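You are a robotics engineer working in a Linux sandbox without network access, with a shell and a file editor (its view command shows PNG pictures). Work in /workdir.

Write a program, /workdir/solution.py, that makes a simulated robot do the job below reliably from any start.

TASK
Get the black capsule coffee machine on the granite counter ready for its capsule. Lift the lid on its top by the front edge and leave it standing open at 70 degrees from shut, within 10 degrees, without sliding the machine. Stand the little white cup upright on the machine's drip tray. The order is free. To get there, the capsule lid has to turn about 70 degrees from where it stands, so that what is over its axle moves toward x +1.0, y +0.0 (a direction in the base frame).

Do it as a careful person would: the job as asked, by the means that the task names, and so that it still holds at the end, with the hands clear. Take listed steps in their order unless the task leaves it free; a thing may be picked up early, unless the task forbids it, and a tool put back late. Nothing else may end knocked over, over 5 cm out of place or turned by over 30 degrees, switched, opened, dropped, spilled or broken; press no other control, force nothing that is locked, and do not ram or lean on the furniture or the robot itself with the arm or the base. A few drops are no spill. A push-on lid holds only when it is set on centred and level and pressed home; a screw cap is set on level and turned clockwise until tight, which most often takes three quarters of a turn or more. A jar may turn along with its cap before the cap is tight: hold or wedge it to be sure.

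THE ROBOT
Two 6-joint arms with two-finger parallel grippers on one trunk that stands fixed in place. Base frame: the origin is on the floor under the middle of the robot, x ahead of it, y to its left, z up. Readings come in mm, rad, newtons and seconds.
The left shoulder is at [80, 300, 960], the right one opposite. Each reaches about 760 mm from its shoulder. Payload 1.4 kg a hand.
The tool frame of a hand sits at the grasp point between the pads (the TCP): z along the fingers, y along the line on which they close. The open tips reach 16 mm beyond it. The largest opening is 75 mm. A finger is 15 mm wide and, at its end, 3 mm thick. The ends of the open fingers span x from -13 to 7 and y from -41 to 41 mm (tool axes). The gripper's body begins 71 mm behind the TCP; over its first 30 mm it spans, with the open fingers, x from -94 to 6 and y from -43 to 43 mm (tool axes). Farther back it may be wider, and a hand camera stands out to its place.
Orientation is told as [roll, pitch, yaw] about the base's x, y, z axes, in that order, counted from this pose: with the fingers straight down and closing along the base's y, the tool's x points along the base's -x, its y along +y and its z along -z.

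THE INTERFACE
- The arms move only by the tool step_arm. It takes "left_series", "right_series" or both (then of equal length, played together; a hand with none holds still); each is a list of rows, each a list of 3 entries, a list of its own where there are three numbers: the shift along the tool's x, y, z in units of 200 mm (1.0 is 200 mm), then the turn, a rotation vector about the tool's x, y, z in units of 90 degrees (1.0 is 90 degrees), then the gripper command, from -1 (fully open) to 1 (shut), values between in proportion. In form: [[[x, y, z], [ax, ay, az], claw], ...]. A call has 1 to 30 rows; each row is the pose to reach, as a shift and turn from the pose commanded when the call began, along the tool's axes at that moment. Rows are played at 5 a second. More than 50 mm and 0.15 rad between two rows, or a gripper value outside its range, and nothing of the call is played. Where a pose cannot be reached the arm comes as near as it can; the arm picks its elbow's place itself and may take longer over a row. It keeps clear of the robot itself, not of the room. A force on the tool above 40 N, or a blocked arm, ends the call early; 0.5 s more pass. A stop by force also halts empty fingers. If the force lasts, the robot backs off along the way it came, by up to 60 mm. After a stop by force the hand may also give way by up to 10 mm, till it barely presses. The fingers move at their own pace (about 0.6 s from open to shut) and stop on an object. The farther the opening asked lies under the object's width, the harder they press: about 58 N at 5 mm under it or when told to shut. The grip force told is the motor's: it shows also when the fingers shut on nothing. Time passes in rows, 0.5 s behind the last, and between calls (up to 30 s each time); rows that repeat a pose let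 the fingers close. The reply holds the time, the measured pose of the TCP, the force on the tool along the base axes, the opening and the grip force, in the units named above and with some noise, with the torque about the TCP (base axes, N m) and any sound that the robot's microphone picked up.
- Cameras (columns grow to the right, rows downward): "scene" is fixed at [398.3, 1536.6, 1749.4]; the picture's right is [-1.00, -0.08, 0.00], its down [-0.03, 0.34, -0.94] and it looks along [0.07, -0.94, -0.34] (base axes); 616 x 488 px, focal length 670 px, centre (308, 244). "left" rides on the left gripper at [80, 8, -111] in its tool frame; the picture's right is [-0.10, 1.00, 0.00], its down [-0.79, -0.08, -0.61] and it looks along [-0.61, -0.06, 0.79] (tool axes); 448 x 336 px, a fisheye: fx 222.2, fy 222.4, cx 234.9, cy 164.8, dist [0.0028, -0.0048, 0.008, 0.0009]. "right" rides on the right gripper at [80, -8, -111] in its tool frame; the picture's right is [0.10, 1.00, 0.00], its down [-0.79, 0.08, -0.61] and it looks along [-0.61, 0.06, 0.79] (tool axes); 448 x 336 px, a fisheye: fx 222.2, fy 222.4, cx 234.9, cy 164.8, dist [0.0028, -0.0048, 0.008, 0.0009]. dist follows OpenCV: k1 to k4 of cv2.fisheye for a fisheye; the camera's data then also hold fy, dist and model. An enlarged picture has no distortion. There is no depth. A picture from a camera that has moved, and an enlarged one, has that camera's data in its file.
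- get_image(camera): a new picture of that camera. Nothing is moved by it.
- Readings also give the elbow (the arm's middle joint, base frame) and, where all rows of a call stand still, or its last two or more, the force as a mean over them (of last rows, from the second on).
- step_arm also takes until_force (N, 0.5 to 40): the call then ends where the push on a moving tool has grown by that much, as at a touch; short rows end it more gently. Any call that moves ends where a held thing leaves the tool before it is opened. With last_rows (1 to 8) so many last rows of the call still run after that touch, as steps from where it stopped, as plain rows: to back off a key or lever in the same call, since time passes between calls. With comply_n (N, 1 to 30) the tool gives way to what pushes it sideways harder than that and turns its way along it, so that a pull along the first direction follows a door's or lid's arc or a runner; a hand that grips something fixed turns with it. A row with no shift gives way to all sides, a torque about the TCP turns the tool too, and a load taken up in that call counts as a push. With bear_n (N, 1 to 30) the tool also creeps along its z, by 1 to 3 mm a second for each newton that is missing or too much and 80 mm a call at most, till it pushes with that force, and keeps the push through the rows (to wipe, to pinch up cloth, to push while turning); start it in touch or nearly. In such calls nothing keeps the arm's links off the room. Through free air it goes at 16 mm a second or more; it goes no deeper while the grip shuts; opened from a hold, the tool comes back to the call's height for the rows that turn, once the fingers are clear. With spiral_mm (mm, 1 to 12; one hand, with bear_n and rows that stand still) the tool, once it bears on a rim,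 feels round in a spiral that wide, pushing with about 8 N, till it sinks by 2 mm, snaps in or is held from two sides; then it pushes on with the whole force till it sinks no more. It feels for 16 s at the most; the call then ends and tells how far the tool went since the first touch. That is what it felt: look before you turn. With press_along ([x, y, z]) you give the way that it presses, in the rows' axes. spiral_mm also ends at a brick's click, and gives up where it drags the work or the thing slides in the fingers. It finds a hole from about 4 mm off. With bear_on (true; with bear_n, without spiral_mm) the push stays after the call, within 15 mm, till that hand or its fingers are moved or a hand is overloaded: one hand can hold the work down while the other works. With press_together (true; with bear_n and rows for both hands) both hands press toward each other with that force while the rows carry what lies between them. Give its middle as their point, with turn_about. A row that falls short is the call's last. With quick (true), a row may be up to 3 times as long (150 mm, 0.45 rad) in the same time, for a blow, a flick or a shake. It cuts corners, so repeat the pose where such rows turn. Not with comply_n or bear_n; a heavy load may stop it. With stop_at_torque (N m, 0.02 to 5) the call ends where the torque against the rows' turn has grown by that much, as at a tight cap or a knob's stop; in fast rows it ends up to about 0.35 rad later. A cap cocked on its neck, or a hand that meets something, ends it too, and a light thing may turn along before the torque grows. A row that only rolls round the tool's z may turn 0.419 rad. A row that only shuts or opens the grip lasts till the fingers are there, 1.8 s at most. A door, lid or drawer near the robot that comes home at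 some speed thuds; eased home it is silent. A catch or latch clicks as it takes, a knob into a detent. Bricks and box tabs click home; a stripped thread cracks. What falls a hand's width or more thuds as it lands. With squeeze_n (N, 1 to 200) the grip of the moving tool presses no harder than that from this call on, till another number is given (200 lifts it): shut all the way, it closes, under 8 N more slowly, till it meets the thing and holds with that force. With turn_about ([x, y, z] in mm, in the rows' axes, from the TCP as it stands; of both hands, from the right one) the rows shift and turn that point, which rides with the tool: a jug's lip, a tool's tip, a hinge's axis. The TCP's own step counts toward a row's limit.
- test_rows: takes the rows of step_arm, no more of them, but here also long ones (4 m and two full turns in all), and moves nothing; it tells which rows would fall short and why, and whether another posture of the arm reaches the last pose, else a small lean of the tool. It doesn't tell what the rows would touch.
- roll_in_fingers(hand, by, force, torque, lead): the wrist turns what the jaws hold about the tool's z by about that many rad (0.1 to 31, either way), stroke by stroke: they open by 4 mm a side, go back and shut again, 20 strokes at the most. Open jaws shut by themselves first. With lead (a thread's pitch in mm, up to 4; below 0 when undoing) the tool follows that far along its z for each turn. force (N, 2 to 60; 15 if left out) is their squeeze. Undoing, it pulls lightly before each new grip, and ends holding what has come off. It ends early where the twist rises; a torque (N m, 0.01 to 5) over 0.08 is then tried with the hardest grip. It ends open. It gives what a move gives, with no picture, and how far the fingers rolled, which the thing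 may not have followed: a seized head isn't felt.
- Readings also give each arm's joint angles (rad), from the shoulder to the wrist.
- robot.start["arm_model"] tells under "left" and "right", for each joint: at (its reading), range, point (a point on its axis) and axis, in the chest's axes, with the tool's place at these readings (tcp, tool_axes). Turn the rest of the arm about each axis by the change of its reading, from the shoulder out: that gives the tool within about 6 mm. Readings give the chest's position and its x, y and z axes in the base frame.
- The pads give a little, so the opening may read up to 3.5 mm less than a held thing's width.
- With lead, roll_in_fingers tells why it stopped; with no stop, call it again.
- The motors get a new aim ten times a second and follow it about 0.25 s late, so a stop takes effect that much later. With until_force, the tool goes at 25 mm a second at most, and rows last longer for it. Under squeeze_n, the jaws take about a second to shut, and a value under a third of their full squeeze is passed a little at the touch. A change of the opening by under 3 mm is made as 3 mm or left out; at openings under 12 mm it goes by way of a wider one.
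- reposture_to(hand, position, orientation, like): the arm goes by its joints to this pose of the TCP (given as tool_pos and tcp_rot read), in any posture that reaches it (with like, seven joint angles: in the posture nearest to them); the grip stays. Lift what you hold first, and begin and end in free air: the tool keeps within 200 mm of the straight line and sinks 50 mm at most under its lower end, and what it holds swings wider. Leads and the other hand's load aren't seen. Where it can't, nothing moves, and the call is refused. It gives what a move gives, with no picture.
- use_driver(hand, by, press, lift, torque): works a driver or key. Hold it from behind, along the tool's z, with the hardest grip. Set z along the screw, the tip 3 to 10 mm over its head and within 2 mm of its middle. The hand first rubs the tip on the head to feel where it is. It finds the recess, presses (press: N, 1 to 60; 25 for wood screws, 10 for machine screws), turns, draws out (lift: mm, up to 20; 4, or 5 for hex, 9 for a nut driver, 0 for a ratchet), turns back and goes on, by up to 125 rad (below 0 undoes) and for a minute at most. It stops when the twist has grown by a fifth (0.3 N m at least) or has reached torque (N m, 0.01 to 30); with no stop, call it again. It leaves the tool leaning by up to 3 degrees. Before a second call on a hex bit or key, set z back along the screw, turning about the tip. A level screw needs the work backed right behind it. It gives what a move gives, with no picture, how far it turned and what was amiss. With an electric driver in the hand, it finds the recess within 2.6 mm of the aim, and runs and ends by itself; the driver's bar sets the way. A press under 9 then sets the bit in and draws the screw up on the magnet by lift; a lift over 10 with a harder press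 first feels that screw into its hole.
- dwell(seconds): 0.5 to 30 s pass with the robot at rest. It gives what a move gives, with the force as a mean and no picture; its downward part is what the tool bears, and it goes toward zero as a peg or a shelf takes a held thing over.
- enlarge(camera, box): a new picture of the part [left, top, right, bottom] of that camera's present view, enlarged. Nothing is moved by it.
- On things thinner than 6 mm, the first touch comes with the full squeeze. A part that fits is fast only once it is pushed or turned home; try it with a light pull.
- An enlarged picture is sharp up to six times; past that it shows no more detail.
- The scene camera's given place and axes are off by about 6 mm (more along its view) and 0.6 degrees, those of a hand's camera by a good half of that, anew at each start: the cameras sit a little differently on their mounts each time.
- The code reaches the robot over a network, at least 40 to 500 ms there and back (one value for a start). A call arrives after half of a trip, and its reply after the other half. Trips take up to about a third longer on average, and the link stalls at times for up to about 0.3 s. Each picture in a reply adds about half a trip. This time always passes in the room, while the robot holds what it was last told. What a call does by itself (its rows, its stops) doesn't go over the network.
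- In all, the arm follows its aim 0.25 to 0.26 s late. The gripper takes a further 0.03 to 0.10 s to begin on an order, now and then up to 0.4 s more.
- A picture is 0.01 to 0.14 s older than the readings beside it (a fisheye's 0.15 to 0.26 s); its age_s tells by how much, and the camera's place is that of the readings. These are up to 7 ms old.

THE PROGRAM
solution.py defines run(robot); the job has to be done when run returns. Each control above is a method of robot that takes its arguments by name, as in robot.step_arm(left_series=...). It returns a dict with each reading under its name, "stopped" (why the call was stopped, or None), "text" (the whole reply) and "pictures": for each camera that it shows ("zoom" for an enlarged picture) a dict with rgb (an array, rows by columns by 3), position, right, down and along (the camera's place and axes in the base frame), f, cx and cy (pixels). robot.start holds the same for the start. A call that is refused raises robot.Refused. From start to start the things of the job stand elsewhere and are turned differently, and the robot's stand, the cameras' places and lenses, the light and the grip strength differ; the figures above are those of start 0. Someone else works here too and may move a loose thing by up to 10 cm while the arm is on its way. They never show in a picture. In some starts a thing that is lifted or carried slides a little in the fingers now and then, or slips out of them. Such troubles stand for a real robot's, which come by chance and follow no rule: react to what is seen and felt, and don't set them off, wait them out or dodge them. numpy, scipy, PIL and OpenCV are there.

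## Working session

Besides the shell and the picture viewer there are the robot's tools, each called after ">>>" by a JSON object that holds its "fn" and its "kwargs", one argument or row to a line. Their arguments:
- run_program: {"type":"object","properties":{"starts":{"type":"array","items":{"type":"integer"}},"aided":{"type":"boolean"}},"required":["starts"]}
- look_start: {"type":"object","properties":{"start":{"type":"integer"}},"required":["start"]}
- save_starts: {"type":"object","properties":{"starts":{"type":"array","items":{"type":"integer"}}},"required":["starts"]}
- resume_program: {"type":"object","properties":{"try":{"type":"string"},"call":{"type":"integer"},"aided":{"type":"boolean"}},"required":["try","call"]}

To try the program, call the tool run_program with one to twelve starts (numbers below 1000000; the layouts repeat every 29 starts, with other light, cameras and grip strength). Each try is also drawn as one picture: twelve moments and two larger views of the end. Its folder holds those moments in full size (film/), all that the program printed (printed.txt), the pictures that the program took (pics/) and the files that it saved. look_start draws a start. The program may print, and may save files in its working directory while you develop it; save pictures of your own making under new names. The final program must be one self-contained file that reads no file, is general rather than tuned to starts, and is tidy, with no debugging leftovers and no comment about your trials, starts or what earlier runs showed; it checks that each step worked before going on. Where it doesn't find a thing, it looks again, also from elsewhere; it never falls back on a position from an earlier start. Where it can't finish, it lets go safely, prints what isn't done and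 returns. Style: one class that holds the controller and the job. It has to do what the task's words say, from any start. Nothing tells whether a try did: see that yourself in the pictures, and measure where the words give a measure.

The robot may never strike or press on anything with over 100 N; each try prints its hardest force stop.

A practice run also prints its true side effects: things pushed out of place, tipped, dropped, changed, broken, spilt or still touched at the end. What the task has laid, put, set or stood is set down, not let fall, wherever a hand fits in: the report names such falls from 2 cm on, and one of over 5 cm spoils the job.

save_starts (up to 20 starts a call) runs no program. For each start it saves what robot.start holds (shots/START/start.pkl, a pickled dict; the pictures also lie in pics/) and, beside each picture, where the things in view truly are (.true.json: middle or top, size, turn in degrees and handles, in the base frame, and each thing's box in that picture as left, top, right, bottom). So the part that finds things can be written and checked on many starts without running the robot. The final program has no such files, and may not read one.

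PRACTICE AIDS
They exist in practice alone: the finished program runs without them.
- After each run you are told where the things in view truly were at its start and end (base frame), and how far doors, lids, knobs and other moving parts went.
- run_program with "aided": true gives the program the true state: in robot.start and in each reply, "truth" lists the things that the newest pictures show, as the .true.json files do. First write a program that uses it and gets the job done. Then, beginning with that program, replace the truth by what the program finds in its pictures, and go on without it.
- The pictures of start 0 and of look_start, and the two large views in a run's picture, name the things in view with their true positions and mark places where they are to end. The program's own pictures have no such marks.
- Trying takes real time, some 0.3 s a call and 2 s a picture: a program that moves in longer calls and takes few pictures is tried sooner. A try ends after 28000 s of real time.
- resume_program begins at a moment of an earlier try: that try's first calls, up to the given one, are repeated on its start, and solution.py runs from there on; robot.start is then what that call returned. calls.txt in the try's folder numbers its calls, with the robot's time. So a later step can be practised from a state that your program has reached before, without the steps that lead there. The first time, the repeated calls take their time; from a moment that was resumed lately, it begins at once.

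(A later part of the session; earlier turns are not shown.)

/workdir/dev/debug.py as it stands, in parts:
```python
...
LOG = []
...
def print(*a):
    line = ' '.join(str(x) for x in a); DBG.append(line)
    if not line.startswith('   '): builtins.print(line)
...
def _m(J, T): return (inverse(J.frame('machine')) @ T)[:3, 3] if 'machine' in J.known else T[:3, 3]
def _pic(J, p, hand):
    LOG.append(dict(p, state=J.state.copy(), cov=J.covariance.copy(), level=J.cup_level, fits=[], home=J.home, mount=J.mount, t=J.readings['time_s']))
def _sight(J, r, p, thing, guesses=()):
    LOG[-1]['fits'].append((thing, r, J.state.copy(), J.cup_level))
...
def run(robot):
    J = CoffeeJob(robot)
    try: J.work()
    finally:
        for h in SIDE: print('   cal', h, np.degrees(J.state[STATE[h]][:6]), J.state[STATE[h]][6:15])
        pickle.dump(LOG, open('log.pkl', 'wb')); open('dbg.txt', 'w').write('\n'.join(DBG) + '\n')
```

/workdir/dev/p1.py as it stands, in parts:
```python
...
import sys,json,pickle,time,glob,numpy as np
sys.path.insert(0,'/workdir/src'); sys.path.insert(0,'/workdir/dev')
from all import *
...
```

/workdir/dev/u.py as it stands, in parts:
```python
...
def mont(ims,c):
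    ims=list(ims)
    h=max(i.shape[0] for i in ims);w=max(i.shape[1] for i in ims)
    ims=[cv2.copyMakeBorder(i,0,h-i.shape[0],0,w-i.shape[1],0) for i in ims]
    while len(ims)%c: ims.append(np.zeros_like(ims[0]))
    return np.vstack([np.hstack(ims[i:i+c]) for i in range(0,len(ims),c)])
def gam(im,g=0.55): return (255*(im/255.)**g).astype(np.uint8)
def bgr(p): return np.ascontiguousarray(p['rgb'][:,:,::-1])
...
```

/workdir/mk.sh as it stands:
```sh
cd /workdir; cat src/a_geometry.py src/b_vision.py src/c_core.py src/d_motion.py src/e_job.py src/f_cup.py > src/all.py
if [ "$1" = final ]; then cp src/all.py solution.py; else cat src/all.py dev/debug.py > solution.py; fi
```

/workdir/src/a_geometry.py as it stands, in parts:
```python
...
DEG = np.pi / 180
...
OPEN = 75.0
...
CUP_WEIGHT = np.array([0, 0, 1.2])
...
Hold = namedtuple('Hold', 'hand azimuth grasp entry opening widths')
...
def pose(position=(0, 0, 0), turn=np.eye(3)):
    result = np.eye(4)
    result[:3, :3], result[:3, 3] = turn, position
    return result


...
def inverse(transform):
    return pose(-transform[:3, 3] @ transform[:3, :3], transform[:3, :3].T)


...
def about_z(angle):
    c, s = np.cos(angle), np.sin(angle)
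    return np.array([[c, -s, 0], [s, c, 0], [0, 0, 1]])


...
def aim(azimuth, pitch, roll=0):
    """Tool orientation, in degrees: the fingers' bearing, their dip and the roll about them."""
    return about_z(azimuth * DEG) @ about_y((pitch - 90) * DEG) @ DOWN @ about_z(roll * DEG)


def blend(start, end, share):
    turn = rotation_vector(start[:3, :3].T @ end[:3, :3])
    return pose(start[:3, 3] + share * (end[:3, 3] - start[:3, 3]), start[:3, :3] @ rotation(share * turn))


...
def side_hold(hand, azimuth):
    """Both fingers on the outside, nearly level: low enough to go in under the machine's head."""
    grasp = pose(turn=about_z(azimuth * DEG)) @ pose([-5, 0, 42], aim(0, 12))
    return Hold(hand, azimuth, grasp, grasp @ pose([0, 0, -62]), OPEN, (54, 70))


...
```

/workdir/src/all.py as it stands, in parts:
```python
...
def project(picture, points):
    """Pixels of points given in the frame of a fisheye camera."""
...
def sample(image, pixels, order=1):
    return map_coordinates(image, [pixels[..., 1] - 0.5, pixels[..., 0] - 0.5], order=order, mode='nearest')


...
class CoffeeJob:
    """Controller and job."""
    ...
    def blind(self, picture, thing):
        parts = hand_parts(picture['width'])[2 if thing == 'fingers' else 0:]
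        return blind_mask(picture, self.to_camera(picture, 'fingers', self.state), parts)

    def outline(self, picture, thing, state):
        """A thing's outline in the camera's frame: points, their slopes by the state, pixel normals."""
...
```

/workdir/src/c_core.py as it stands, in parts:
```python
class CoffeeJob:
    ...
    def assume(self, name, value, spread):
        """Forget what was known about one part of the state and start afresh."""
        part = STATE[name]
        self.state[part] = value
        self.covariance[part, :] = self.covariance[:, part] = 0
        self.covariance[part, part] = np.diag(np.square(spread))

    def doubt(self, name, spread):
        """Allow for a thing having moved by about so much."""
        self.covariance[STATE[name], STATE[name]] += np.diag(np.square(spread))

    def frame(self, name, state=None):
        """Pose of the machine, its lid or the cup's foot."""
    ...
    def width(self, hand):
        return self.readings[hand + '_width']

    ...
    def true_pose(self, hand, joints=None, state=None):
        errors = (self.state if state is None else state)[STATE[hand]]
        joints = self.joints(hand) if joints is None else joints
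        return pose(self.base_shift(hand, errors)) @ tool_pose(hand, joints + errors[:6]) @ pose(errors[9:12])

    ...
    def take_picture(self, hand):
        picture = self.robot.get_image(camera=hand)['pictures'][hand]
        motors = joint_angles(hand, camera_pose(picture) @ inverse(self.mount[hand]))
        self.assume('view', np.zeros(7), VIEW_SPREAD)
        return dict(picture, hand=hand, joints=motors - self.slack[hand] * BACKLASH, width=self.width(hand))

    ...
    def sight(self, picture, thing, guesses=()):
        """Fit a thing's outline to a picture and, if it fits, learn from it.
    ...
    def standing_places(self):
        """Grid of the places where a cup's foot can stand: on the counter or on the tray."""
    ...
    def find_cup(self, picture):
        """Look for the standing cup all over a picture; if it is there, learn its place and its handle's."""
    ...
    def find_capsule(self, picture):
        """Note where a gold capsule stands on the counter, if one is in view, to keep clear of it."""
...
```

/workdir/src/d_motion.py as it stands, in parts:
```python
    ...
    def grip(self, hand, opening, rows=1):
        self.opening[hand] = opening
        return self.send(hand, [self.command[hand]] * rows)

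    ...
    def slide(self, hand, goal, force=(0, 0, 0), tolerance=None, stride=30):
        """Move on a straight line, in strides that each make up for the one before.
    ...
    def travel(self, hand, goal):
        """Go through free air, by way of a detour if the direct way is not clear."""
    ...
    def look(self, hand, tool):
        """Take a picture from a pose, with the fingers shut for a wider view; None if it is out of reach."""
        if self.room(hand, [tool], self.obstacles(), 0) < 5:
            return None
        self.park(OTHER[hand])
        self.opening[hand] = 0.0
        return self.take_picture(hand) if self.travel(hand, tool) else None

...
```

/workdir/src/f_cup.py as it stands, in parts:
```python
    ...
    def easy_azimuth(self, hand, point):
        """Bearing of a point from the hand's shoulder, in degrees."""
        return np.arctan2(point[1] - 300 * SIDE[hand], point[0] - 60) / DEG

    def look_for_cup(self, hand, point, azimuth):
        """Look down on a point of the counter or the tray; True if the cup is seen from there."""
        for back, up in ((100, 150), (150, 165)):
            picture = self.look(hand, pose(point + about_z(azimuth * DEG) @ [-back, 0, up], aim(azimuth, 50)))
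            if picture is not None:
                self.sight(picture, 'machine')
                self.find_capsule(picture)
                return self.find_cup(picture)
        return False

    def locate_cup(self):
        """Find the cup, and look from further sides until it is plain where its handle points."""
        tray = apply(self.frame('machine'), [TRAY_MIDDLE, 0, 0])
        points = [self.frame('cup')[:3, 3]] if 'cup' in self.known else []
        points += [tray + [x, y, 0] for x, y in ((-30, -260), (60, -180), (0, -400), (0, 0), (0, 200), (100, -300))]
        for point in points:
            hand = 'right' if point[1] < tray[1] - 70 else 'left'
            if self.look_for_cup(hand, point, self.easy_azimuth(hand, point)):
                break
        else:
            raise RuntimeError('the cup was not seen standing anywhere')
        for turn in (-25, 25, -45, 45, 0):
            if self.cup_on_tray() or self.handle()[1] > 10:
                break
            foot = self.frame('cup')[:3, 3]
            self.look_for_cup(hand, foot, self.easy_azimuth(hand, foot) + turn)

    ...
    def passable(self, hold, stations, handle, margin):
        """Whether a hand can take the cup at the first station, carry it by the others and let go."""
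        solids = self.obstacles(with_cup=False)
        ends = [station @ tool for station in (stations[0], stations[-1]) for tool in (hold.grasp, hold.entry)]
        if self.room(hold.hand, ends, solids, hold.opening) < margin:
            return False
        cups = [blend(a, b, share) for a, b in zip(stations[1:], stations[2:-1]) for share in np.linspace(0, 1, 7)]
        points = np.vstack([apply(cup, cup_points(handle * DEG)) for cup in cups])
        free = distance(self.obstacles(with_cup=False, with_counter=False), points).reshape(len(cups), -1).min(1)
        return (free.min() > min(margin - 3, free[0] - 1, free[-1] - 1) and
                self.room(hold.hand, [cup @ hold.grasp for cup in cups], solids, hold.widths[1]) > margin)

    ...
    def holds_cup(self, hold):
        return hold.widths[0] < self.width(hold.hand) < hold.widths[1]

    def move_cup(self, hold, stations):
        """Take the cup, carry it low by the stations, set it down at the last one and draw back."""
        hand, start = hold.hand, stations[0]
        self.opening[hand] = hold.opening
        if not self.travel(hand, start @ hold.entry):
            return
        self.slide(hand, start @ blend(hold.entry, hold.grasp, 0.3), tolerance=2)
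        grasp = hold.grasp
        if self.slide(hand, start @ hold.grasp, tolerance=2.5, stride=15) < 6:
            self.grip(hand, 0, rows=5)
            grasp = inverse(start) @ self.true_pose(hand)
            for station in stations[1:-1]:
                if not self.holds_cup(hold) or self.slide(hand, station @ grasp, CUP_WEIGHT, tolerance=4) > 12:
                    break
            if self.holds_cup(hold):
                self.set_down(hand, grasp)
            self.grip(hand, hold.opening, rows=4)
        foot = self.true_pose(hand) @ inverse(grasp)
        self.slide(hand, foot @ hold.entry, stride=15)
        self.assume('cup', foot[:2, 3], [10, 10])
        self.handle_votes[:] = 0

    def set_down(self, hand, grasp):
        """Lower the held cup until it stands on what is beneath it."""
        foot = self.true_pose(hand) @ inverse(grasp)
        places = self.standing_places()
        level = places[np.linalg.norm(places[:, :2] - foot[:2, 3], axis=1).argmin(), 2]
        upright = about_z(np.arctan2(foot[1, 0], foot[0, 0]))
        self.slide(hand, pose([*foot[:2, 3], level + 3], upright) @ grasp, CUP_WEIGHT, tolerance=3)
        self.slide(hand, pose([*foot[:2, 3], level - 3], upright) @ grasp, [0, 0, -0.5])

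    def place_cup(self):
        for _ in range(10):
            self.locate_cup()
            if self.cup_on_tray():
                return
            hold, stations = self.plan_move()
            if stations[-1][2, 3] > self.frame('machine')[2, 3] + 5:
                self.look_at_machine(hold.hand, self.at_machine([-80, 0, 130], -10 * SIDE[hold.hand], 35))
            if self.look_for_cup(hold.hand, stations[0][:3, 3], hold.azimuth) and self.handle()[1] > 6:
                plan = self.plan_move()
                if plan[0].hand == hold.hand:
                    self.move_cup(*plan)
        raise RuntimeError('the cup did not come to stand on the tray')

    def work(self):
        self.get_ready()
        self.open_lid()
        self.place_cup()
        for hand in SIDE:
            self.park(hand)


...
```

```bash
cd /workdir; for s in 0 1; do echo == $s; awk '/The lid stands at (6|7)/{f=1} f' runs/027_start$s/dbg.txt | grep -v capsule | head -36; done
```

```text
== 0
The lid stands at 68 degrees.
   sight 9 r machine 0.89 OK [505.6 101.5 915.6  -0.   67.9]
   sight 9 r cup 0.92 OK [ 523.4 -211.4]
   find_cup True 0.98 handle [0. 0.]
   sight 10 r machine 0.83 OK [505.4 101.4 915.7   0.1  67.7]
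   sight 10 r cup 0.92 OK [ 523.4 -211.6]
   find_cup True 0.98 handle [0. 0.]
   sight 11 r machine 0.91 OK [505.2 101.  915.5   0.1  67.7]
   sight 11 r cup 0.83 OK [ 522.9 -211.5]
   find_cup True 0.88 handle [180.    5.1]
   sight 12 r machine 0.67 OK [505.4 101.  915.6   0.   67.7]
   sight 12 r cup 0.81 OK [ 523.6 -212.7]
   find_cup True 0.77 handle [180.  10.]
   sight 13 r machine 0.87 OK [505.3 100.4 915.6   0.1  67.7]
   sight 13 r cup 0.94 OK [ 523.3 -211.8]
   find_cup True 0.95 handle [180.   21.3]
   PLAN left az -5 open 75.0 grasp [-5.   0.4 42. ] pitch 12 from [ 523.3 -211.8  915.6] to [553.4 100.4 932.6] turn 5 handle [180.   21.3]
   sight 14 l machine 0.82 OK [506.6 100.4 915.7  -0.2  67.7]
   sight 15 r machine 0.89 OK [506.7 100.3 915.7  -0.1  67.6]
   sight 15 r cup 0.88 OK [ 523.7 -212.7]
   find_cup True 0.96 handle [180.   21.3]
   PLAN left az -5 open 75.0 grasp [-5.   0.4 42. ] pitch 12 from [ 523.7 -212.7  915.7] to [554.8 100.3 932.7] turn 5 handle [180.   21.3]
   sight 16 l machine 0.76 OK [507.1 100.4 915.7  -0.2  67.6]
   sight 17 r machine 0.91 OK [507.2 100.4 915.8  -0.2  67.5]
   sight 17 r cup 0.83 OK [ 524.2 -212.8]
   find_cup True 0.96 handle [180.   21.3]
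   PLAN left az -5 open 75.0 grasp [-5.   0.4 42. ] pitch 12 from [ 524.2 -212.8  915.8] to [555.3 100.3 932.8] turn 5 handle [180.   21.3]
   sight 18 l machine 0.87 OK [507.5 100.3 915.8  -0.2  67.5]
   sight 19 r machine 0.9 OK [507.6 100.3 915.8  -0.2  67.4]
   sight 19 r cup 0.94 OK [ 523.8 -212.8]
   find_cup True 0.96 handle [180.   21.3]
   PLAN left az -5 open 75.0 grasp [-5.   0.4 42. ] pitch 12 from [ 523.8 -212.8  915.8] to [555.7 100.2 932.8] turn 5 handle [180.   21.3]
   sight 20 l machine 0.77 OK [507.8 100.4 915.8  -0.2  67.4]
   sight 21 r machine 0.89 OK [507.9 100.3 915.8  -0.2  67.4]
   sight 21 r cup 0.94 OK [ 523.6 -212.9]
   find_cup True 0.95 handle [180.   21.3]
== 1
The lid stands at 72 degrees.
   sight 9 r machine 0.76 OK [509.7  99.9 914.7   0.1  71.6]
   sight 9 r cup 0.85 OK [541.3 -27.5]
   find_cup True 0.94 handle [270.    7.8]
   sight 10 r machine 0.96 OK [509.7 100.1 915.1   0.2  71.6]
   sight 10 r cup 0.94 OK [540.6 -26.7]
   find_cup True 0.94 handle [265.   20.3]
   PLAN right az 30 open 34 grasp [-15.3  23.5  53. ] pitch 42 from [540.6 -26.7 915.1] to [522.  -40.1 915.1] turn 50 handle [265.   20.3]
   sight 11 r machine 0.78 OK [509.  100.  915.2   0.2  71.6]
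   sight 11 r cup 0.88 OK [540.2 -26.5]
   find_cup True 0.96 handle [265.   30.8]
   PLAN right az 30 open 34 grasp [-15.3  23.5  53. ] pitch 42 from [540.2 -26.5 915.2] to [522.  -40.3 915.2] turn 50 handle [265.   30.8]
   slide r [   8.3 -107.    82.4] err [ 0.  -1.3 -0.6] 1.4 F [-0.2  0.1  1.8] w 34.1 t 120.0
   slide r [  15.6 -102.8   53. ] err [ 0.6 -0.8  1.3] 1.6 F [-3.9 -2.2 -0.6] w 34.1 t 124.5
   grip r 0 7.2 55.2 [  15.1 -103.8   54.9] F [0.  0.5 0.5]
   slide r [  15.1 -103.8   68.9] err [0.9 0.8 0.7] 1.3 F [-5.8 -3.7 -4.6] w 7.2 t 128.8
   slide r [ -14.8 -137.6   68.9] err [-1.5 -1.5 -0.5] 2.1 F [-8.6 -1.7 -3.6] w 7.0 t 137.2
   slide r [ -16.7 -138.9   57.9] err [-0.7 -0.5  1.1] 1.4 F [ 1.6  0.5 -2. ] w 7.0 t 140.6
   slide r [ -16.7 -138.9   51.9] err [-1.3 -0.5  0.8] 1.6 F [3.7 0.7 1.8] w 7.0 t 141.6
   grip r 34 34.1 0.1 [ -17.4 -139.7   50.7] F [1.1 1.4 0.7]
   slide r [ -19.9 -150.4   90.8] err [-0.7 -1.  -3.9] 4.1 F [-1.2 -0.2 -3.3] w 34.1 t 147.0
   sight 12 r machine 0.84 OK [509.   99.8 915.2   0.2  71.6]
   sight 12 r cup 0.92 OK [523.4 -43.5]
   find_cup True 0.96 handle [315.    9.4]
   sight 13 r machine 0.9 OK [509.1  99.7 915.3   0.2  71.6]
   sight 13 r cup 0.85 OK [523.2 -43.7]
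   find_cup True 0.95 handle [320.   10.3]
   PLAN left az -10 open 75.0 grasp [-4.9  0.9 42. ] pitch 12 from [523.2 -43.7 915.3] to [557.2  99.9 932.3] turn 10 handle [320.   10.3]
   sight 14 l machine 0.91 OK [509.6  99.6 915.3   0.1  71.6]
   sight 15 l machine 0.62 OK [509.4  99.6 915.2   0.2  71.6]
   sight 15 l cup 0.94 OK [524.5 -43.6]
   find_cup True 0.95 handle [320.   10.3]
   PLAN left az -10 open 75.0 grasp [-4.9  0.9 42. ] pitch 12 from [524.5 -43.6 915.2] to [557.3  99.7 932.2] turn 10 handle [320.   10.3]
   slide l [ -31.9 -134.8   51. ] err [-0.3 -0.5  0.2] 0.7 F [-1.6  2.5  1.7] w 75.0 t 176.4
   slide l [   9.8 -142.3   42. ] err [-0.6  0.   1.8] 2.0 F [-8.   6.   0.7] w 75.0 t 180.0
   grip l 0 0.0 42.4 [  10.6 -142.3   43.5] F [-2.7  2.9  0.5]
```

```bash
cd /workdir; for s in 27 2; do echo == $s; awk '/The lid stands at (6|7)/{f=1} f' runs/027_start$s/dbg.txt | grep -v capsule | head -70; done
```

```text
== 27
The lid stands at 72 degrees.
   sight 9 r machine 0.75 OK [509.3  98.8 915.1   0.1  71.8]
   sight 9 r cup 0.93 OK [655.9 -43.7]
   find_cup True 0.91 handle [150.   10.6]
   PLAN right az 10 open 34 grasp [  3.4 -27.8  53. ] pitch 37 from [655.9 -43.7 915.2] to [522.  -41.3 915.2] turn 20 handle [150.   10.6]
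   sight 10 r machine 0.91 OK [507.9  99.5 915.8   0.   71.8]
   sight 10 r cup 0.88 OK [655.  -43.4]
   find_cup True 0.93 handle [145.  18.]
   PLAN right az 10 open 34 grasp [  3.4 -27.8  53. ] pitch 37 from [655.  -43.4 915.8] to [522.  -40.6 915.8] turn 20 handle [145.  18.]
   slide r [ 141.9 -172.2   82.4] err [ 0.1  0.6 -0.3] 0.7 F [-8.2 -3.1 -4.2] w 34.0 t 120.3
   slide r [ 150.2 -170.7   53. ] err [ 0.4  0.1 -0.9] 1.0 F [-0.1  0.6  1.4] w 34.0 t 122.7
   grip r 0 9.5 51.5 [ 150.5 -170.6   50.7] F [-3.4 -0.3  0.2]
   slide r [ 150.5 -170.6   64.7] err [ 1.6 -0.2  1.5] 2.2 F [9.7 4.5 1.5] w 9.5 t 127.0
   slide r [  26.8 -164.8   64.7] err [0.6 0.1 0.4] 0.7 F [ 6.8  2.4 -0.5] w 2.7 t 133.3
   slide r [  27.6 -164.6   53.7] err [3.6 1.  9.4] 10.1 F [-1.2  0.1  4.3] w 2.7 t 138.4
   slide r [  27.6 -164.6   47.7] err [ 4.9  3.  14.5] 15.6 F [2.4 0.6 9.6] w 2.7 t 139.6
   grip r 34 33.7 0.3 [  32.6 -161.6   52.5] F [ 1.9 -1.2  4.1]
   slide r [  20.8 -168.4   96.4] err [-0.6  0.6 -1.1] 1.4 F [-1.  -0.9 -4.6] w 33.7 t 144.9
   sight 11 r machine 0.77 OK [508.2  99.7 915.9  -0.   71.8]
   sight 11 r cup 0.94 OK [532.9 -36.2]
   find_cup True 0.95 handle [140.   12.6]
   PLAN left az -30 open 75.0 grasp [-4.3  2.5 42. ] pitch 12 from [532.9 -36.2 915.9] to [556.1  99.6 932.9] turn 30 handle [140.   12.6]
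   sight 12 l machine 0.75 OK [508.8  99.5 915.9  -0.2  71.8]
   sight 13 l machine 0.97 OK [508.4  99.3 915.8   0.   71.6]
   sight 13 l cup 0.71 OK [534.3 -38.5]
   find_cup True 0.58 handle [140.   12.6]
   PLAN left az -25 open 75.0 grasp [-4.5  2.1 42. ] pitch 12 from [534.3 -38.5 915.8] to [556.7  98.6 932.8] turn 25 handle [140.   12.6]
   slide l [ -17.4 -117.1   51. ] err [ 0.8 -1.   1. ] 1.6 F [-3.6  1.8  0.2] w 75.1 t 168.4
   slide l [  21.1 -135.    42. ] err [0.5 0.4 0.4] 0.7 F [-3.5  1.4  0.7] w 75.1 t 172.0
   grip l 0 60.2 51.8 [  21.8 -134.8   42.3] F [-3.3  1.5 -0.4]
   slide l [  21.8 -134.8   56.3] err [ 1.4 -0.4  2.2] 2.6 F [-1.8  1.2 -3.8] w 60.2 t 176.1
   slide l [  31.6 -129.4   73.3] err [ 0.7 -0.4  0.5] 0.9 F [-3.7  4.9 -1.2] w 59.8 t 180.7
   slide l [35.6  0.6 75.3] err [-1.  -0.2 -1.1] 1.5 F [ 1.7 -1.7 -1.5] w 59.8 t 187.1
   slide l [43.6  0.6 69.3] err [-1.1  0.5 -2.2] 2.6 F [-2.   0.1 -1.1] w 59.8 t 188.3
   slide l [42.4  1.1 62.3] err [-0.5  0.  -0.5] 0.7 F [ 1.  -1.7  1. ] w 59.8 t 189.3
   slide l [42.4  1.1 56.3] err [-0.5  0.8 -0.1] 1.0 F [-1.4 -0.5  3.9] w 59.8 t 190.2
   grip l 75.0 74.8 0.1 [41.9  1.9 56.2] F [-0.9 -0.4  0.9]
   slide l [-19.3   1.   68.6] err [-1.4  0.8 -2.4] 2.8 F [ 6.7 -3.1 -0.6] w 74.8 t 195.9
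   sight 14 l machine 0.73 OK [508.4  98.5 915.8   0.   71.6]
   sight 14 l cup 0.83 OK [555.1 100.2]
   find_cup True 0.83 handle [0. 0.]
   cal left [-0.1  0.3 -0.2 -1.5  0.6  0.5] [-1.  -1.   0.7  1.4  1.2 -0.6  2.4 -3.2 -3.3]
   cal right [-0.2  0.2 -0.   1.1  0.  -1.3] [-0.1 -1.1 -2.6  0.4  0.   0.4 -1.  -1.   0.2]
== 2
The lid stands at 69 degrees.
   sight 9 r machine 0.92 OK [505.4  99.4 915.8   0.2  69.1]
   sight 9 r cup 0.85 OK [ 516.3 -196.6]
   find_cup True 0.86 handle [230.    8.1]
   sight 10 r machine 0.89 OK [505.8  99.9 915.9   0.1  69.1]
   sight 10 r cup 0.94 OK [ 515.2 -196.2]
   find_cup True 0.94 handle [230.  19.]
   PLAN right az 40 open 75.0 grasp [-3.8 -3.2 42. ] pitch 12 from [ 515.2 -196.2  915.9] to [553.9 100.  932.9] turn -40 handle [230.  19.]
   sight 11 r machine 0.81 OK [506.  100.5 915.9   0.1  69.2]
   sight 12 r machine 0.91 OK [506.1 100.3 915.9   0.1  69.1]
   sight 12 r cup 0.94 OK [ 516.3 -196.4]
   find_cup True 0.97 handle [230.  19.]
   PLAN right az 40 open 75.0 grasp [-3.8 -3.2 42. ] pitch 12 from [ 516.3 -196.4  915.9] to [554.  100.4 932.9] turn -40 handle [230.  19.]
   slide r [ -26.7 -327.1   51. ] err [-0.6 -0.1  0.9] 1.1 F [-3.6 -0.1  1. ] w 74.6 t 124.4
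   slide r [   5.9 -299.9   42. ] err [0.2 0.  0. ] 0.2 F [-4.6 -1.1  1.1] w 74.6 t 127.4
   grip r 0 63.5 54.8 [   7.6 -299.5   42.7] F [-2.9 -0.9 -0.9]
   slide r [   7.6 -299.5   56.7] err [ 0.6 -0.1  1.8] 1.9 F [ 0.4 -0.7 -4.4] w 63.5 t 131.1
   slide r [  32.5 -130.8   73.7] err [-0.5  0.6 -3.4] 3.5 F [-4.2 -4.9 -0.9] w 63.5 t 138.5
   slide r [36.5 -0.8 75.7] err [-1.2  1.2  0. ] 1.7 F [-6.8 -9.  -2. ] w 63.5 t 144.3
   slide r [44.5 -0.8 69.7] err [0.1 0.7 0.2] 0.8 F [-4.  -4.1 -1. ] w 63.5 t 145.3
   slide r [44.8 -0.1 62.7] err [-0.7 -0.5 -0.2] 0.9 F [-5.2 -6.1 -0.8] w 63.5 t 146.1
   slide r [44.8 -0.1 56.7] err [-0.5  1.5  5.1] 5.3 F [-0.4 -0.6  3. ] w 63.5 t 146.9
   grip r 75.0 75.0 0.0 [44.1  1.  62.2] F [-0.7 -1.4  1.6]
   slide r [-18.2   1.8  73.9] err [-1.2 -0.7 -1.3] 1.9 F [ 3.2  3.2 -1.5] w 75.0 t 151.9
   sight 13 l machine 0.61 OK [506.5 100.  915.9   0.   69.2]
   sight 13 l cup 0.69 OK [554.3 100.5]
   find_cup True 0.86 handle [190.    5.5]
   cal left [-0.2  0.  -0.1  0.2  2.2  1. ] [-0.9  1.8  0.7  0.7  0.4  1.1  1.3 -3.1  2.2]
   cal right [ 0.1  0.3  0.   1.4 -1.3 -3.7] [-0.1 -1.3 -2.7 -0.1 -0.3  0.6  2.2  2.6  5.3]
```

```bash
cd /workdir; python - <<'E'
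p='src/f_cup.py'; s=open(p).read()
a=s.index("    def look_for_cup"); b=s.index("    def locate_cup")
s=s[:a]+'''    def look_for_cup(self, hand, point, azimuth):
        """Look down on a point, from as near to an azimuth as the hand gets; True if the cup is seen."""
        easy = self.easy_azimuth(hand, point)
        for bearing in np.linspace(azimuth, easy, 4):
            for back, up, pitch in ((100, 150, 50), (150, 165, 50), (95, 110, 38)):
                picture = self.look(hand, pose(point + about_z(bearing * DEG) @ [-back, 0, up], aim(bearing, pitch)))
                if picture is not None:
                    self.sight(picture, 'machine')
                    self.find_capsule(picture)
                    return self.find_cup(picture)
        return False

'''+s[b:]
s=s.replace("for turn in (-25, 25, -45, 45, 0):","for turn in (-40, 40, -20, 20, 0):")
a=s.index("    def move_cup"); b=s.index("    def place_cup")
s=s[:a]+'''    def move_cup(self, hold, stations):
        """Take the cup, carry it low by the stations, set it down at the last one and draw back."""
        hand = hold.hand
        self.opening[hand] = hold.opening
        if not self.travel(hand, stations[0] @ hold.entry):
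            return
        self.doubt('cup', [1.5, 1.5])
        if not self.sight(self.take_picture(hand), 'cup'):
            print('The cup is not seen where it stood.')
            self.slide(hand, self.true_pose(hand) @ pose([0, 0, -30]))
            return
        start, grasp = self.frame('cup'), hold.grasp
        self.slide(hand, start @ blend(hold.entry, grasp, 0.3), tolerance=2)
        if self.slide(hand, start @ grasp, tolerance=2.5, stride=15) < 6:
            self.grip(hand, 0, rows=5)
            grasp = inverse(start) @ self.true_pose(hand)
            self.take_picture(hand)
            for station in stations[1:-1]:
                if not self.holds_cup(hold) or self.slide(hand, station @ grasp, CUP_WEIGHT, tolerance=4) > 12:
                    break
                self.take_picture(hand)
            if self.holds_cup(hold):
                self.set_down(hand, grasp)
            else:
                print('The fingers are empty.')
            self.grip(hand, hold.opening, rows=4)
        foot = self.true_pose(hand) @ inverse(grasp)
        self.slide(hand, foot @ hold.entry, stride=15)
        self.assume('cup', foot[:2, 3], [10, 10])
        self.handle_votes[:] = 0

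    def set_down(self, hand, grasp):
        """Lower the held cup in small steps, until what is beneath it holds the hand up."""
        foot = self.true_pose(hand) @ inverse(grasp)
        places = self.standing_places()
        level = places[np.linalg.norm(places[:, :2] - foot[:2, 3], axis=1).argmin(), 2]
        upright = about_z(np.arctan2(foot[1, 0], foot[0, 0]))
        for height in np.arange(foot[2, 3] - 4, level - 12, -4):
            goal = pose([*foot[:2, 3], height], upright) @ grasp
            self.slide(hand, goal, CUP_WEIGHT)
            if self.true_pose(hand)[2, 3] > goal[2, 3] + 4.5:
                break

'''+s[b:]
s=s.replace("ends = [station @ tool for station in (stations[0], stations[-1]) for tool in (hold.grasp, hold.entry)]",
"ends = [station @ blend(hold.grasp, hold.entry, share)\n                for station in (stations[0], stations[-1]) for share in (0, 0.3, 1)]")
open(p,'w').write(s)
p='src/a_geometry.py'; s=open(p).read()
s=s.replace('''    grasp = pose(turn=about_z(azimuth * DEG)) @ pose([-5, 0, 42], aim(0, 12))
    return Hold(hand, azimuth, grasp, grasp @ pose([0, 0, -62]), OPEN, (54, 70))''','''    turn, grasp = pose(turn=about_z(azimuth * DEG)), pose([-5, 0, 42], aim(0, 12))
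    return Hold(hand, azimuth, turn @ grasp, turn @ pose([-55, 0, 35]) @ grasp, OPEN, (54, 70))''')
open(p,'w').write(s)
p='dev/debug.py'; s=open(p).read()
s=s.replace("""    try: J.work()
""","""    try: J.work()
    except RuntimeError as e: print('GAVE UP', e)
""")
s=s.replace("def _pic(J, p, hand):\n","def _pic(J, p, hand):\n    if 0 < J.width(hand) < 70 and J.opening[hand] == 0: print('   pic', len(LOG))\n")
open(p,'w').write(s)
E
sh mk.sh; python dev/p1.py | awk '{print}' | grep -c "m12"; python dev/p1.py | grep -E "m7|m3|NONE"; awk '/grip l 0 0.0/{f=1} f' runs/027_start1/dbg.txt | grep -v capsule | head -14
```

```text
29
   grip l 0 0.0 42.4 [  10.6 -142.3   43.5] F [-2.7  2.9  0.5]
   grip l 75.0 74.9 0.0 [  10.1 -142.6   42.9] F [-2.3  1.3  2.1]
   slide l [ -50.2 -131.6   54.4] err [0.3 0.4 0. ] 0.5 F [ 3.6 -2.  -0.9] w 74.9 t 188.2
   sight 16 r machine 0.94 OK [509.4  99.6 915.2   0.1  71.6]
   sight 16 r cup 0.92 OK [ 556.5 -106.6]
   find_cup True 0.93 handle [315.    6.8]
   sight 17 r machine 0.87 OK [509.3  99.4 915.3   0.1  71.6]
   sight 17 r cup 0.9 OK [ 556.1 -106.9]
   find_cup True 0.91 handle [315.    3.6]
   sight 18 r machine 0.84 OK [509.2  99.2 915.3   0.1  71.6]
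   sight 18 r cup 0.94 OK [ 556.1 -106.9]
   find_cup True 0.96 handle [315.   15.7]
   PLAN left az -5 open 75.0 grasp [-5.   0.4 42. ] pitch 12 from [ 556.1 -106.9  915.3] to [557.2  99.2 932.3] turn 5 handle [315.   15.7]
   sight 19 l machine 0.85 OK [509.3  99.1 915.3   0.   71.6]
```

>>> {"fn": "run_program", "kwargs": {
  "starts": [0,1,4,8]
}}

```text
start 0: the program ran to its end; ended at 197 s after 121 calls; force stops 0; side effects: none; picture: runs/028_start0/film.png
truly, at the start (base frame, mm): capsule lid middle [608.0, 100.0, 1139.0], turned to -0.0 degrees (shut 0.0, open 75.0); espresso cup middle [510.0, -213.0, 944.0], turned -179.0 degrees; coffee machine drip tray top [557.0, 100.0, 932.0], turned -90.0 degrees; detergent drawer middle [545.0, -315.0, 795.0], slid to 0.0 (shut 0.0, open 150.0); washer program dial middle [476.0, -492.0, 805.0], turned to -0.0 degrees (shut 0.0, open 310.0); mild roast capsule middle [670.0, -200.0, 928.0], turned 0.0 degrees; washer hot wash button middle [484.0, -602.0, 772.0], slid to -0.0 (shut 0.0, open 2.0); capsule coffee machine middle [667.0, 100.0, 1017.0], turned -90.0 degrees; washer fast spin button middle [484.0, -650.0, 772.0], slid to -0.0 (shut 0.0, open 2.0); utensil drawer middle [694.0, 25.0, 784.0], slid to 0.0 (shut 0.0, open 440.0); washer extra rinse button middle [484.0, -698.0, 772.0], slid to -0.0 (shut 0.0, open 2.0); water tank middle [780.0, 100.0, 1012.0], turned -90.0 degrees
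truly, at the end (base frame, mm): capsule lid middle [653.0, 100.0, 1182.0], turned to 67.7 degrees (shut 0.0, open 75.0); espresso cup middle [539.0, 97.0, 960.0], turned -168.0 degrees; coffee machine drip tray top [557.0, 100.0, 932.0], turned -90.0 degrees; espresso button middle [541.0, 136.0, 1102.0], slid to -0.0 (shut 0.0, open 2.0); long coffee button middle [541.0, 64.0, 1102.0], slid to -0.0 (shut 0.0, open 2.0); washer program dial middle [476.0, -492.0, 805.0], turned to -0.0 degrees (shut 0.0, open 310.0); detergent drawer middle [545.0, -315.0, 795.0], slid to 0.0 (shut 0.0, open 150.0); mild roast capsule middle [670.0, -200.0, 928.0], turned 0.0 degrees; capsule coffee machine middle [667.0, 100.0, 1017.0], turned -90.0 degrees
truly, parts that move: capsule lid turns from 0 (shut) to 75 (open) degrees: -0 at the start, -0 to 67.7 on the way, 67.7 at the end; detergent drawer slides from 0 (shut) to 150 (open) mm: 0 at the start, 0 to 0 on the way, 0 at the end; washer program dial turns from 0 (shut) to 310 (open) degrees: -0 at the start, -0 to -0 on the way, -0 at the end; washer hot wash button slides from 0 (shut) to 2 (open) mm: -0 at the start, -0 to -0 on the way, -0 at the end; washer fast spin button slides from 0 (shut) to 2 (open) mm: -0 at the start, -0 to -0 on the way, -0 at the end; utensil drawer slides from 0 (shut) to 440 (open) mm: 0 at the start, 0 to 0 on the way, 0 at the end; washer extra rinse button slides from 0 (shut) to 2 (open) mm: -0 at the start, -0 to -0 on the way, -0 at the end; espresso button slides from 0 (shut) to 2 (open) mm: -0 at the start, -0 to -0 on the way, -0 at the end
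The lid stands at 24 degrees.
The lid stands at 69 degrees.

start 1: the program ran to its end; ended at 453 s after 189 calls; force stops 0; side effects: none; picture: runs/028_start1/film.png
truly, at the start (base frame, mm): capsule lid middle [608.0, 100.0, 1139.0], turned to -0.0 degrees (shut 0.0, open 75.0); espresso cup middle [536.0, -39.0, 944.0], turned -93.0 degrees; coffee machine drip tray top [557.0, 100.0, 932.0], turned -90.0 degrees; detergent drawer middle [545.0, -315.0, 795.0], slid to 0.0 (shut 0.0, open 150.0); washer program dial middle [476.0, -492.0, 805.0], turned to -0.0 degrees (shut 0.0, open 310.0); washer hot wash button middle [484.0, -602.0, 772.0], slid to -0.0 (shut 0.0, open 2.0); capsule coffee machine middle [667.0, 100.0, 1017.0], turned -90.0 degrees; washer fast spin button middle [484.0, -650.0, 772.0], slid to -0.0 (shut 0.0, open 2.0); utensil drawer middle [694.0, 25.0, 784.0], slid to 0.0 (shut 0.0, open 440.0); washer extra rinse button middle [484.0, -698.0, 772.0], slid to -0.0 (shut 0.0, open 2.0); water tank middle [780.0, 100.0, 1012.0], turned -90.0 degrees
truly, at the end (base frame, mm): capsule lid middle [656.0, 100.0, 1182.0], turned to 70.4 degrees (shut 0.0, open 75.0); espresso cup middle [532.0, -49.0, 944.0], turned -42.0 degrees; coffee machine drip tray top [557.0, 100.0, 932.0], turned -90.0 degrees; long coffee button middle [541.0, 64.0, 1102.0], slid to -0.0 (shut 0.0, open 2.0); espresso button middle [541.0, 136.0, 1102.0], slid to -0.0 (shut 0.0, open 2.0); capsule coffee machine middle [667.0, 100.0, 1017.0], turned -90.0 degrees; mild roast capsule middle [670.0, -200.0, 928.0], turned 0.0 degrees; utensil drawer middle [694.0, 25.0, 784.0], slid to 0.0 (shut 0.0, open 440.0); washer program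 dial middle [476.0, -492.0, 805.0], turned to -0.0 degrees (shut 0.0, open 310.0); detergent drawer middle [545.0, -315.0, 795.0], slid to 0.0 (shut 0.0, open 150.0); water tank middle [780.0, 100.0, 1012.0], turned -90.0 degrees; coffee machine cord middle [854.0, 21.0, 949.0]
truly, parts that move: capsule lid turns from 0 (shut) to 75 (open) degrees: -0 at the start, -0 to 70.4 on the way, 70.4 at the end; detergent drawer slides from 0 (shut) to 150 (open) mm: 0 at the start, 0 to 0 on the way, 0 at the end; washer program dial turns from 0 (shut) to 310 (open) degrees: -0 at the start, -0 to -0 on the way, -0 at the end; washer hot wash button slides from 0 (shut) to 2 (open) mm: -0 at the start, -0 to -0 on the way, -0 at the end; washer fast spin button slides from 0 (shut) to 2 (open) mm: -0 at the start, -0 to -0 on the way, -0 at the end; utensil drawer slides from 0 (shut) to 440 (open) mm: 0 at the start, 0 to 0 on the way, 0 at the end; washer extra rinse button slides from 0 (shut) to 2 (open) mm: -0 at the start, -0 to -0 on the way, -0 at the end; espresso button slides from 0 (shut) to 2 (open) mm: -0 at the start, -0 to -0 on the way, -0 at the end
The lid stands at 25 degrees.
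The lid stands at 71 degrees.
The cup is not seen where it stood.
The cup is not seen where it stood.
The cup is not seen where it stood.
The cup is not seen where it stood.
The cup is not seen where it stood.
The cup is not seen where it stood.
The cup is not seen where it stood.
The cup is not seen where it stood.
The cup is not seen where it stood.
GAVE UP the cup did not come to stand on the tray

start 4: the program ran to its end; ended at 204 s after 133 calls; force stops 0; side effects: none; picture: runs/028_start4/film.png
truly, at the start (base frame, mm): capsule lid middle [608.0, 100.0, 1139.0], turned to -0.0 degrees (shut 0.0, open 75.0); espresso cup middle [600.0, -51.0, 944.0], turned -58.0 degrees; coffee machine drip tray top [557.0, 100.0, 932.0], turned -90.0 degrees; detergent drawer middle [545.0, -315.0, 795.0], slid to 0.0 (shut 0.0, open 150.0); washer program dial middle [476.0, -492.0, 805.0], turned to -0.0 degrees (shut 0.0, open 310.0); mild roast capsule middle [670.0, -200.0, 928.0], turned 0.0 degrees; washer hot wash button middle [484.0, -602.0, 772.0], slid to -0.0 (shut 0.0, open 2.0); capsule coffee machine middle [667.0, 100.0, 1017.0], turned -90.0 degrees; washer fast spin button middle [484.0, -650.0, 772.0], slid to -0.0 (shut 0.0, open 2.0); utensil drawer middle [694.0, 25.0, 784.0], slid to 0.0 (shut 0.0, open 440.0); washer extra rinse button middle [484.0, -698.0, 772.0], slid to -0.0 (shut 0.0, open 2.0)
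truly, at the end (base frame, mm): capsule lid middle [654.0, 100.0, 1182.0], turned to 69.2 degrees (shut 0.0, open 75.0); espresso cup middle [563.0, 94.0, 960.0], turned -14.0 degrees; coffee machine drip tray top [557.0, 100.0, 932.0], turned -90.0 degrees; espresso button middle [541.0, 136.0, 1102.0], slid to -0.0 (shut 0.0, open 2.0); long coffee button middle [541.0, 64.0, 1102.0], slid to -0.0 (shut 0.0, open 2.0); washer program dial middle [476.0, -492.0, 805.0], turned to -0.0 degrees (shut 0.0, open 310.0); detergent drawer middle [545.0, -315.0, 795.0], slid to 0.0 (shut 0.0, open 150.0); mild roast capsule middle [670.0, -200.0, 928.0], turned 0.0 degrees; capsule coffee machine middle [667.0, 100.0, 1017.0], turned -90.0 degrees
truly, parts that move: capsule lid turns from 0 (shut) to 75 (open) degrees: -0 at the start, -0 to 69.3 on the way, 69.2 at the end; detergent drawer slides from 0 (shut) to 150 (open) mm: 0 at the start, 0 to 0 on the way, 0 at the end; washer program dial turns from 0 (shut) to 310 (open) degrees: -0 at the start, -0 to -0 on the way, -0 at the end; washer hot wash button slides from 0 (shut) to 2 (open) mm: -0 at the start, -0 to -0 on the way, -0 at the end; washer fast spin button slides from 0 (shut) to 2 (open) mm: -0 at the start, -0 to -0 on the way, -0 at the end; utensil drawer slides from 0 (shut) to 440 (open) mm: 0 at the start, 0 to 0 on the way, 0 at the end; washer extra rinse button slides from 0 (shut) to 2 (open) mm: -0 at the start, -0 to -0 on the way, -0 at the end; espresso button slides from 0 (shut) to 2 (open) mm: -0 at the start, -0 to -0 on the way, -0 at the end
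The lid stands at 26 degrees.
The lid stands at 70 degrees.

start 8: the program ran to its end; ended at 170 s after 102 calls; force stops 0; side effects: none; picture: runs/028_start8/film.png
truly, at the start (base frame, mm): capsule lid middle [608.0, 100.0, 1139.0], turned to -0.0 degrees (shut 0.0, open 75.0); espresso cup middle [508.0, -29.0, 944.0], turned 138.0 degrees; coffee machine drip tray top [557.0, 100.0, 932.0], turned -90.0 degrees; detergent drawer middle [545.0, -315.0, 795.0], slid to 0.0 (shut 0.0, open 150.0); washer program dial middle [476.0, -492.0, 805.0], turned to -0.0 degrees (shut 0.0, open 310.0); mild roast capsule middle [670.0, -200.0, 928.0], turned 0.0 degrees; washer hot wash button middle [484.0, -602.0, 772.0], slid to -0.0 (shut 0.0, open 2.0); capsule coffee machine middle [667.0, 100.0, 1017.0], turned -90.0 degrees; washer fast spin button middle [484.0, -650.0, 772.0], slid to -0.0 (shut 0.0, open 2.0); utensil drawer middle [694.0, 25.0, 784.0], slid to 0.0 (shut 0.0, open 440.0); washer extra rinse button middle [484.0, -698.0, 772.0], slid to -0.0 (shut 0.0, open 2.0); water tank middle [780.0, 100.0, 1012.0], turned -90.0 degrees
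truly, at the end (base frame, mm): capsule lid middle [655.0, 100.0, 1182.0], turned to 69.4 degrees (shut 0.0, open 75.0); espresso cup middle [546.0, 98.0, 960.0], turned 170.0 degrees; coffee machine drip tray top [557.0, 100.0, 932.0], turned -90.0 degrees; espresso button middle [541.0, 136.0, 1102.0], slid to -0.0 (shut 0.0, open 2.0); long coffee button middle [541.0, 64.0, 1102.0], slid to -0.0 (shut 0.0, open 2.0); washer program dial middle [476.0, -492.0, 805.0], turned to -0.0 degrees (shut 0.0, open 310.0); detergent drawer middle [545.0, -315.0, 795.0], slid to 0.0 (shut 0.0, open 150.0); mild roast capsule middle [670.0, -200.0, 928.0], turned 0.0 degrees; capsule coffee machine middle [667.0, 100.0, 1017.0], turned -90.0 degrees
truly, parts that move: capsule lid turns from 0 (shut) to 75 (open) degrees: -0 at the start, -0 to 69.4 on the way, 69.4 at the end; detergent drawer slides from 0 (shut) to 150 (open) mm: 0 at the start, 0 to 0 on the way, 0 at the end; washer program dial turns from 0 (shut) to 310 (open) degrees: -0 at the start, -0 to -0 on the way, -0 at the end; washer hot wash button slides from 0 (shut) to 2 (open) mm: -0 at the start, -0 to -0 on the way, -0 at the end; washer fast spin button slides from 0 (shut) to 2 (open) mm: -0 at the start, -0 to -0 on the way, -0 at the end; utensil drawer slides from 0 (shut) to 440 (open) mm: 0 at the start, 0 to 0 on the way, 0 at the end; washer extra rinse button slides from 0 (shut) to 2 (open) mm: -0 at the start, -0 to -0 on the way, -0 at the end; espresso button slides from 0 (shut) to 2 (open) mm: -0 at the start, -0 to -0 on the way, -0 at the end
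The lid stands at 27 degrees.
The lid stands at 70 degrees.
```

```bash
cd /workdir
cat > dev/rp.py <<'E'
# replay helpers on saved logs
import sys,pickle,glob,numpy as np,cv2
sys.path.insert(0,'/workdir/src'); sys.path.insert(0,'/workdir/dev')
from all import *
from u import mont,gam,bgr
class R: pass
def load(run):
    L=pickle.load(open(glob.glob(f'/workdir/runs/{run}*/log.pkl')[0] if '/' not in run else run,'rb'))
    r=R(); r.start=pickle.load(open('/workdir/shots/0/start.pkl','rb'))
    J=CoffeeJob(r); J.home=L[0]['home']; J.mount=L[0]['mount']; J.known|={'machine'}
    return J,L
def at(J,p):
    J.state=p['state'].copy(); J.covariance=p['cov'].copy(); J.cup_level=p['level']
def over(J,p,thing,S=1.5,state=None,text=''):
    im=cv2.resize(gam(bgr(p),0.8),None,fx=S,fy=S,interpolation=cv2.INTER_CUBIC)
    pts,_,_=J.outline(p,thing,J.state if state is None else state); px=project(p,pts); bl=sample(J.blind(p,thing),px,0)
    for (u,v),b in zip(px,bl): cv2.circle(im,(int(u*S),int(v*S)),1,(0,0,255) if b else (0,255,0),-1)
    cv2.putText(im,text,(5,18),0,0.55,(0,255,255),2)
    return im
E
grep -n -E "cup 0.* (OK|REJ)" runs/028_start*/dbg.txt | grep -B1 -A0 -E "REJ" | head -8; for s in 0 1 4 8; do grep -A1 -E "PLAN" runs/028_start$s/dbg.txt | grep " cup " | head -3; done
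python - <<'E'
import sys; sys.path.insert(0,'/workdir/dev')
from rp import *
ims=[]
for s in (1,0,4,8):
    J,L=load(f'028_start{s}'); n=0
    for i,p in enumerate(L):
        if len(p['fits'])==1 and p['fits'][0][0]=='cup' and n<2:
            at(J,p); ims.append(over(J,p,'cup',1.0,text=f"{s}/{i} {p['fits'][0][1]:.2f}")); n+=1
cv2.imwrite('/workdir/v/entry.png',mont(ims,3))
E
```

```text
runs/028_start0/dbg.txt:50:   sight 11 r cup 0.92 OK [ 522.9 -212.2]
runs/028_start0/dbg.txt:56:   sight 13 l cup 0.19 REJ [ 523.  -212.6]
--
runs/028_start1/dbg.txt:86:   sight 20 l cup 0.81 OK [526.3 -40.6]
runs/028_start1/dbg.txt:89:   sight 21 l cup 0.44 REJ [526.3 -40.6]
--
runs/028_start1/dbg.txt:100:   sight 24 l cup 0.79 OK [526.6 -40.2]
runs/028_start1/dbg.txt:103:   sight 25 l cup 0.44 REJ [526.6 -40.2]
   sight 17 l cup 0.62 OK [ 524.6 -213.6]
   sight 12 r cup 0.79 OK [540.1 -26.2]
   sight 21 l cup 0.44 REJ [526.3 -40.6]
   sight 25 l cup 0.44 REJ [526.6 -40.2]
   sight 11 r cup 0.73 OK [595.7 -39. ]
   sight 20 l cup 0.5 OK [529.6 -40.2]
   sight 12 l cup 0.56 OK [519.8 -35.9]
```

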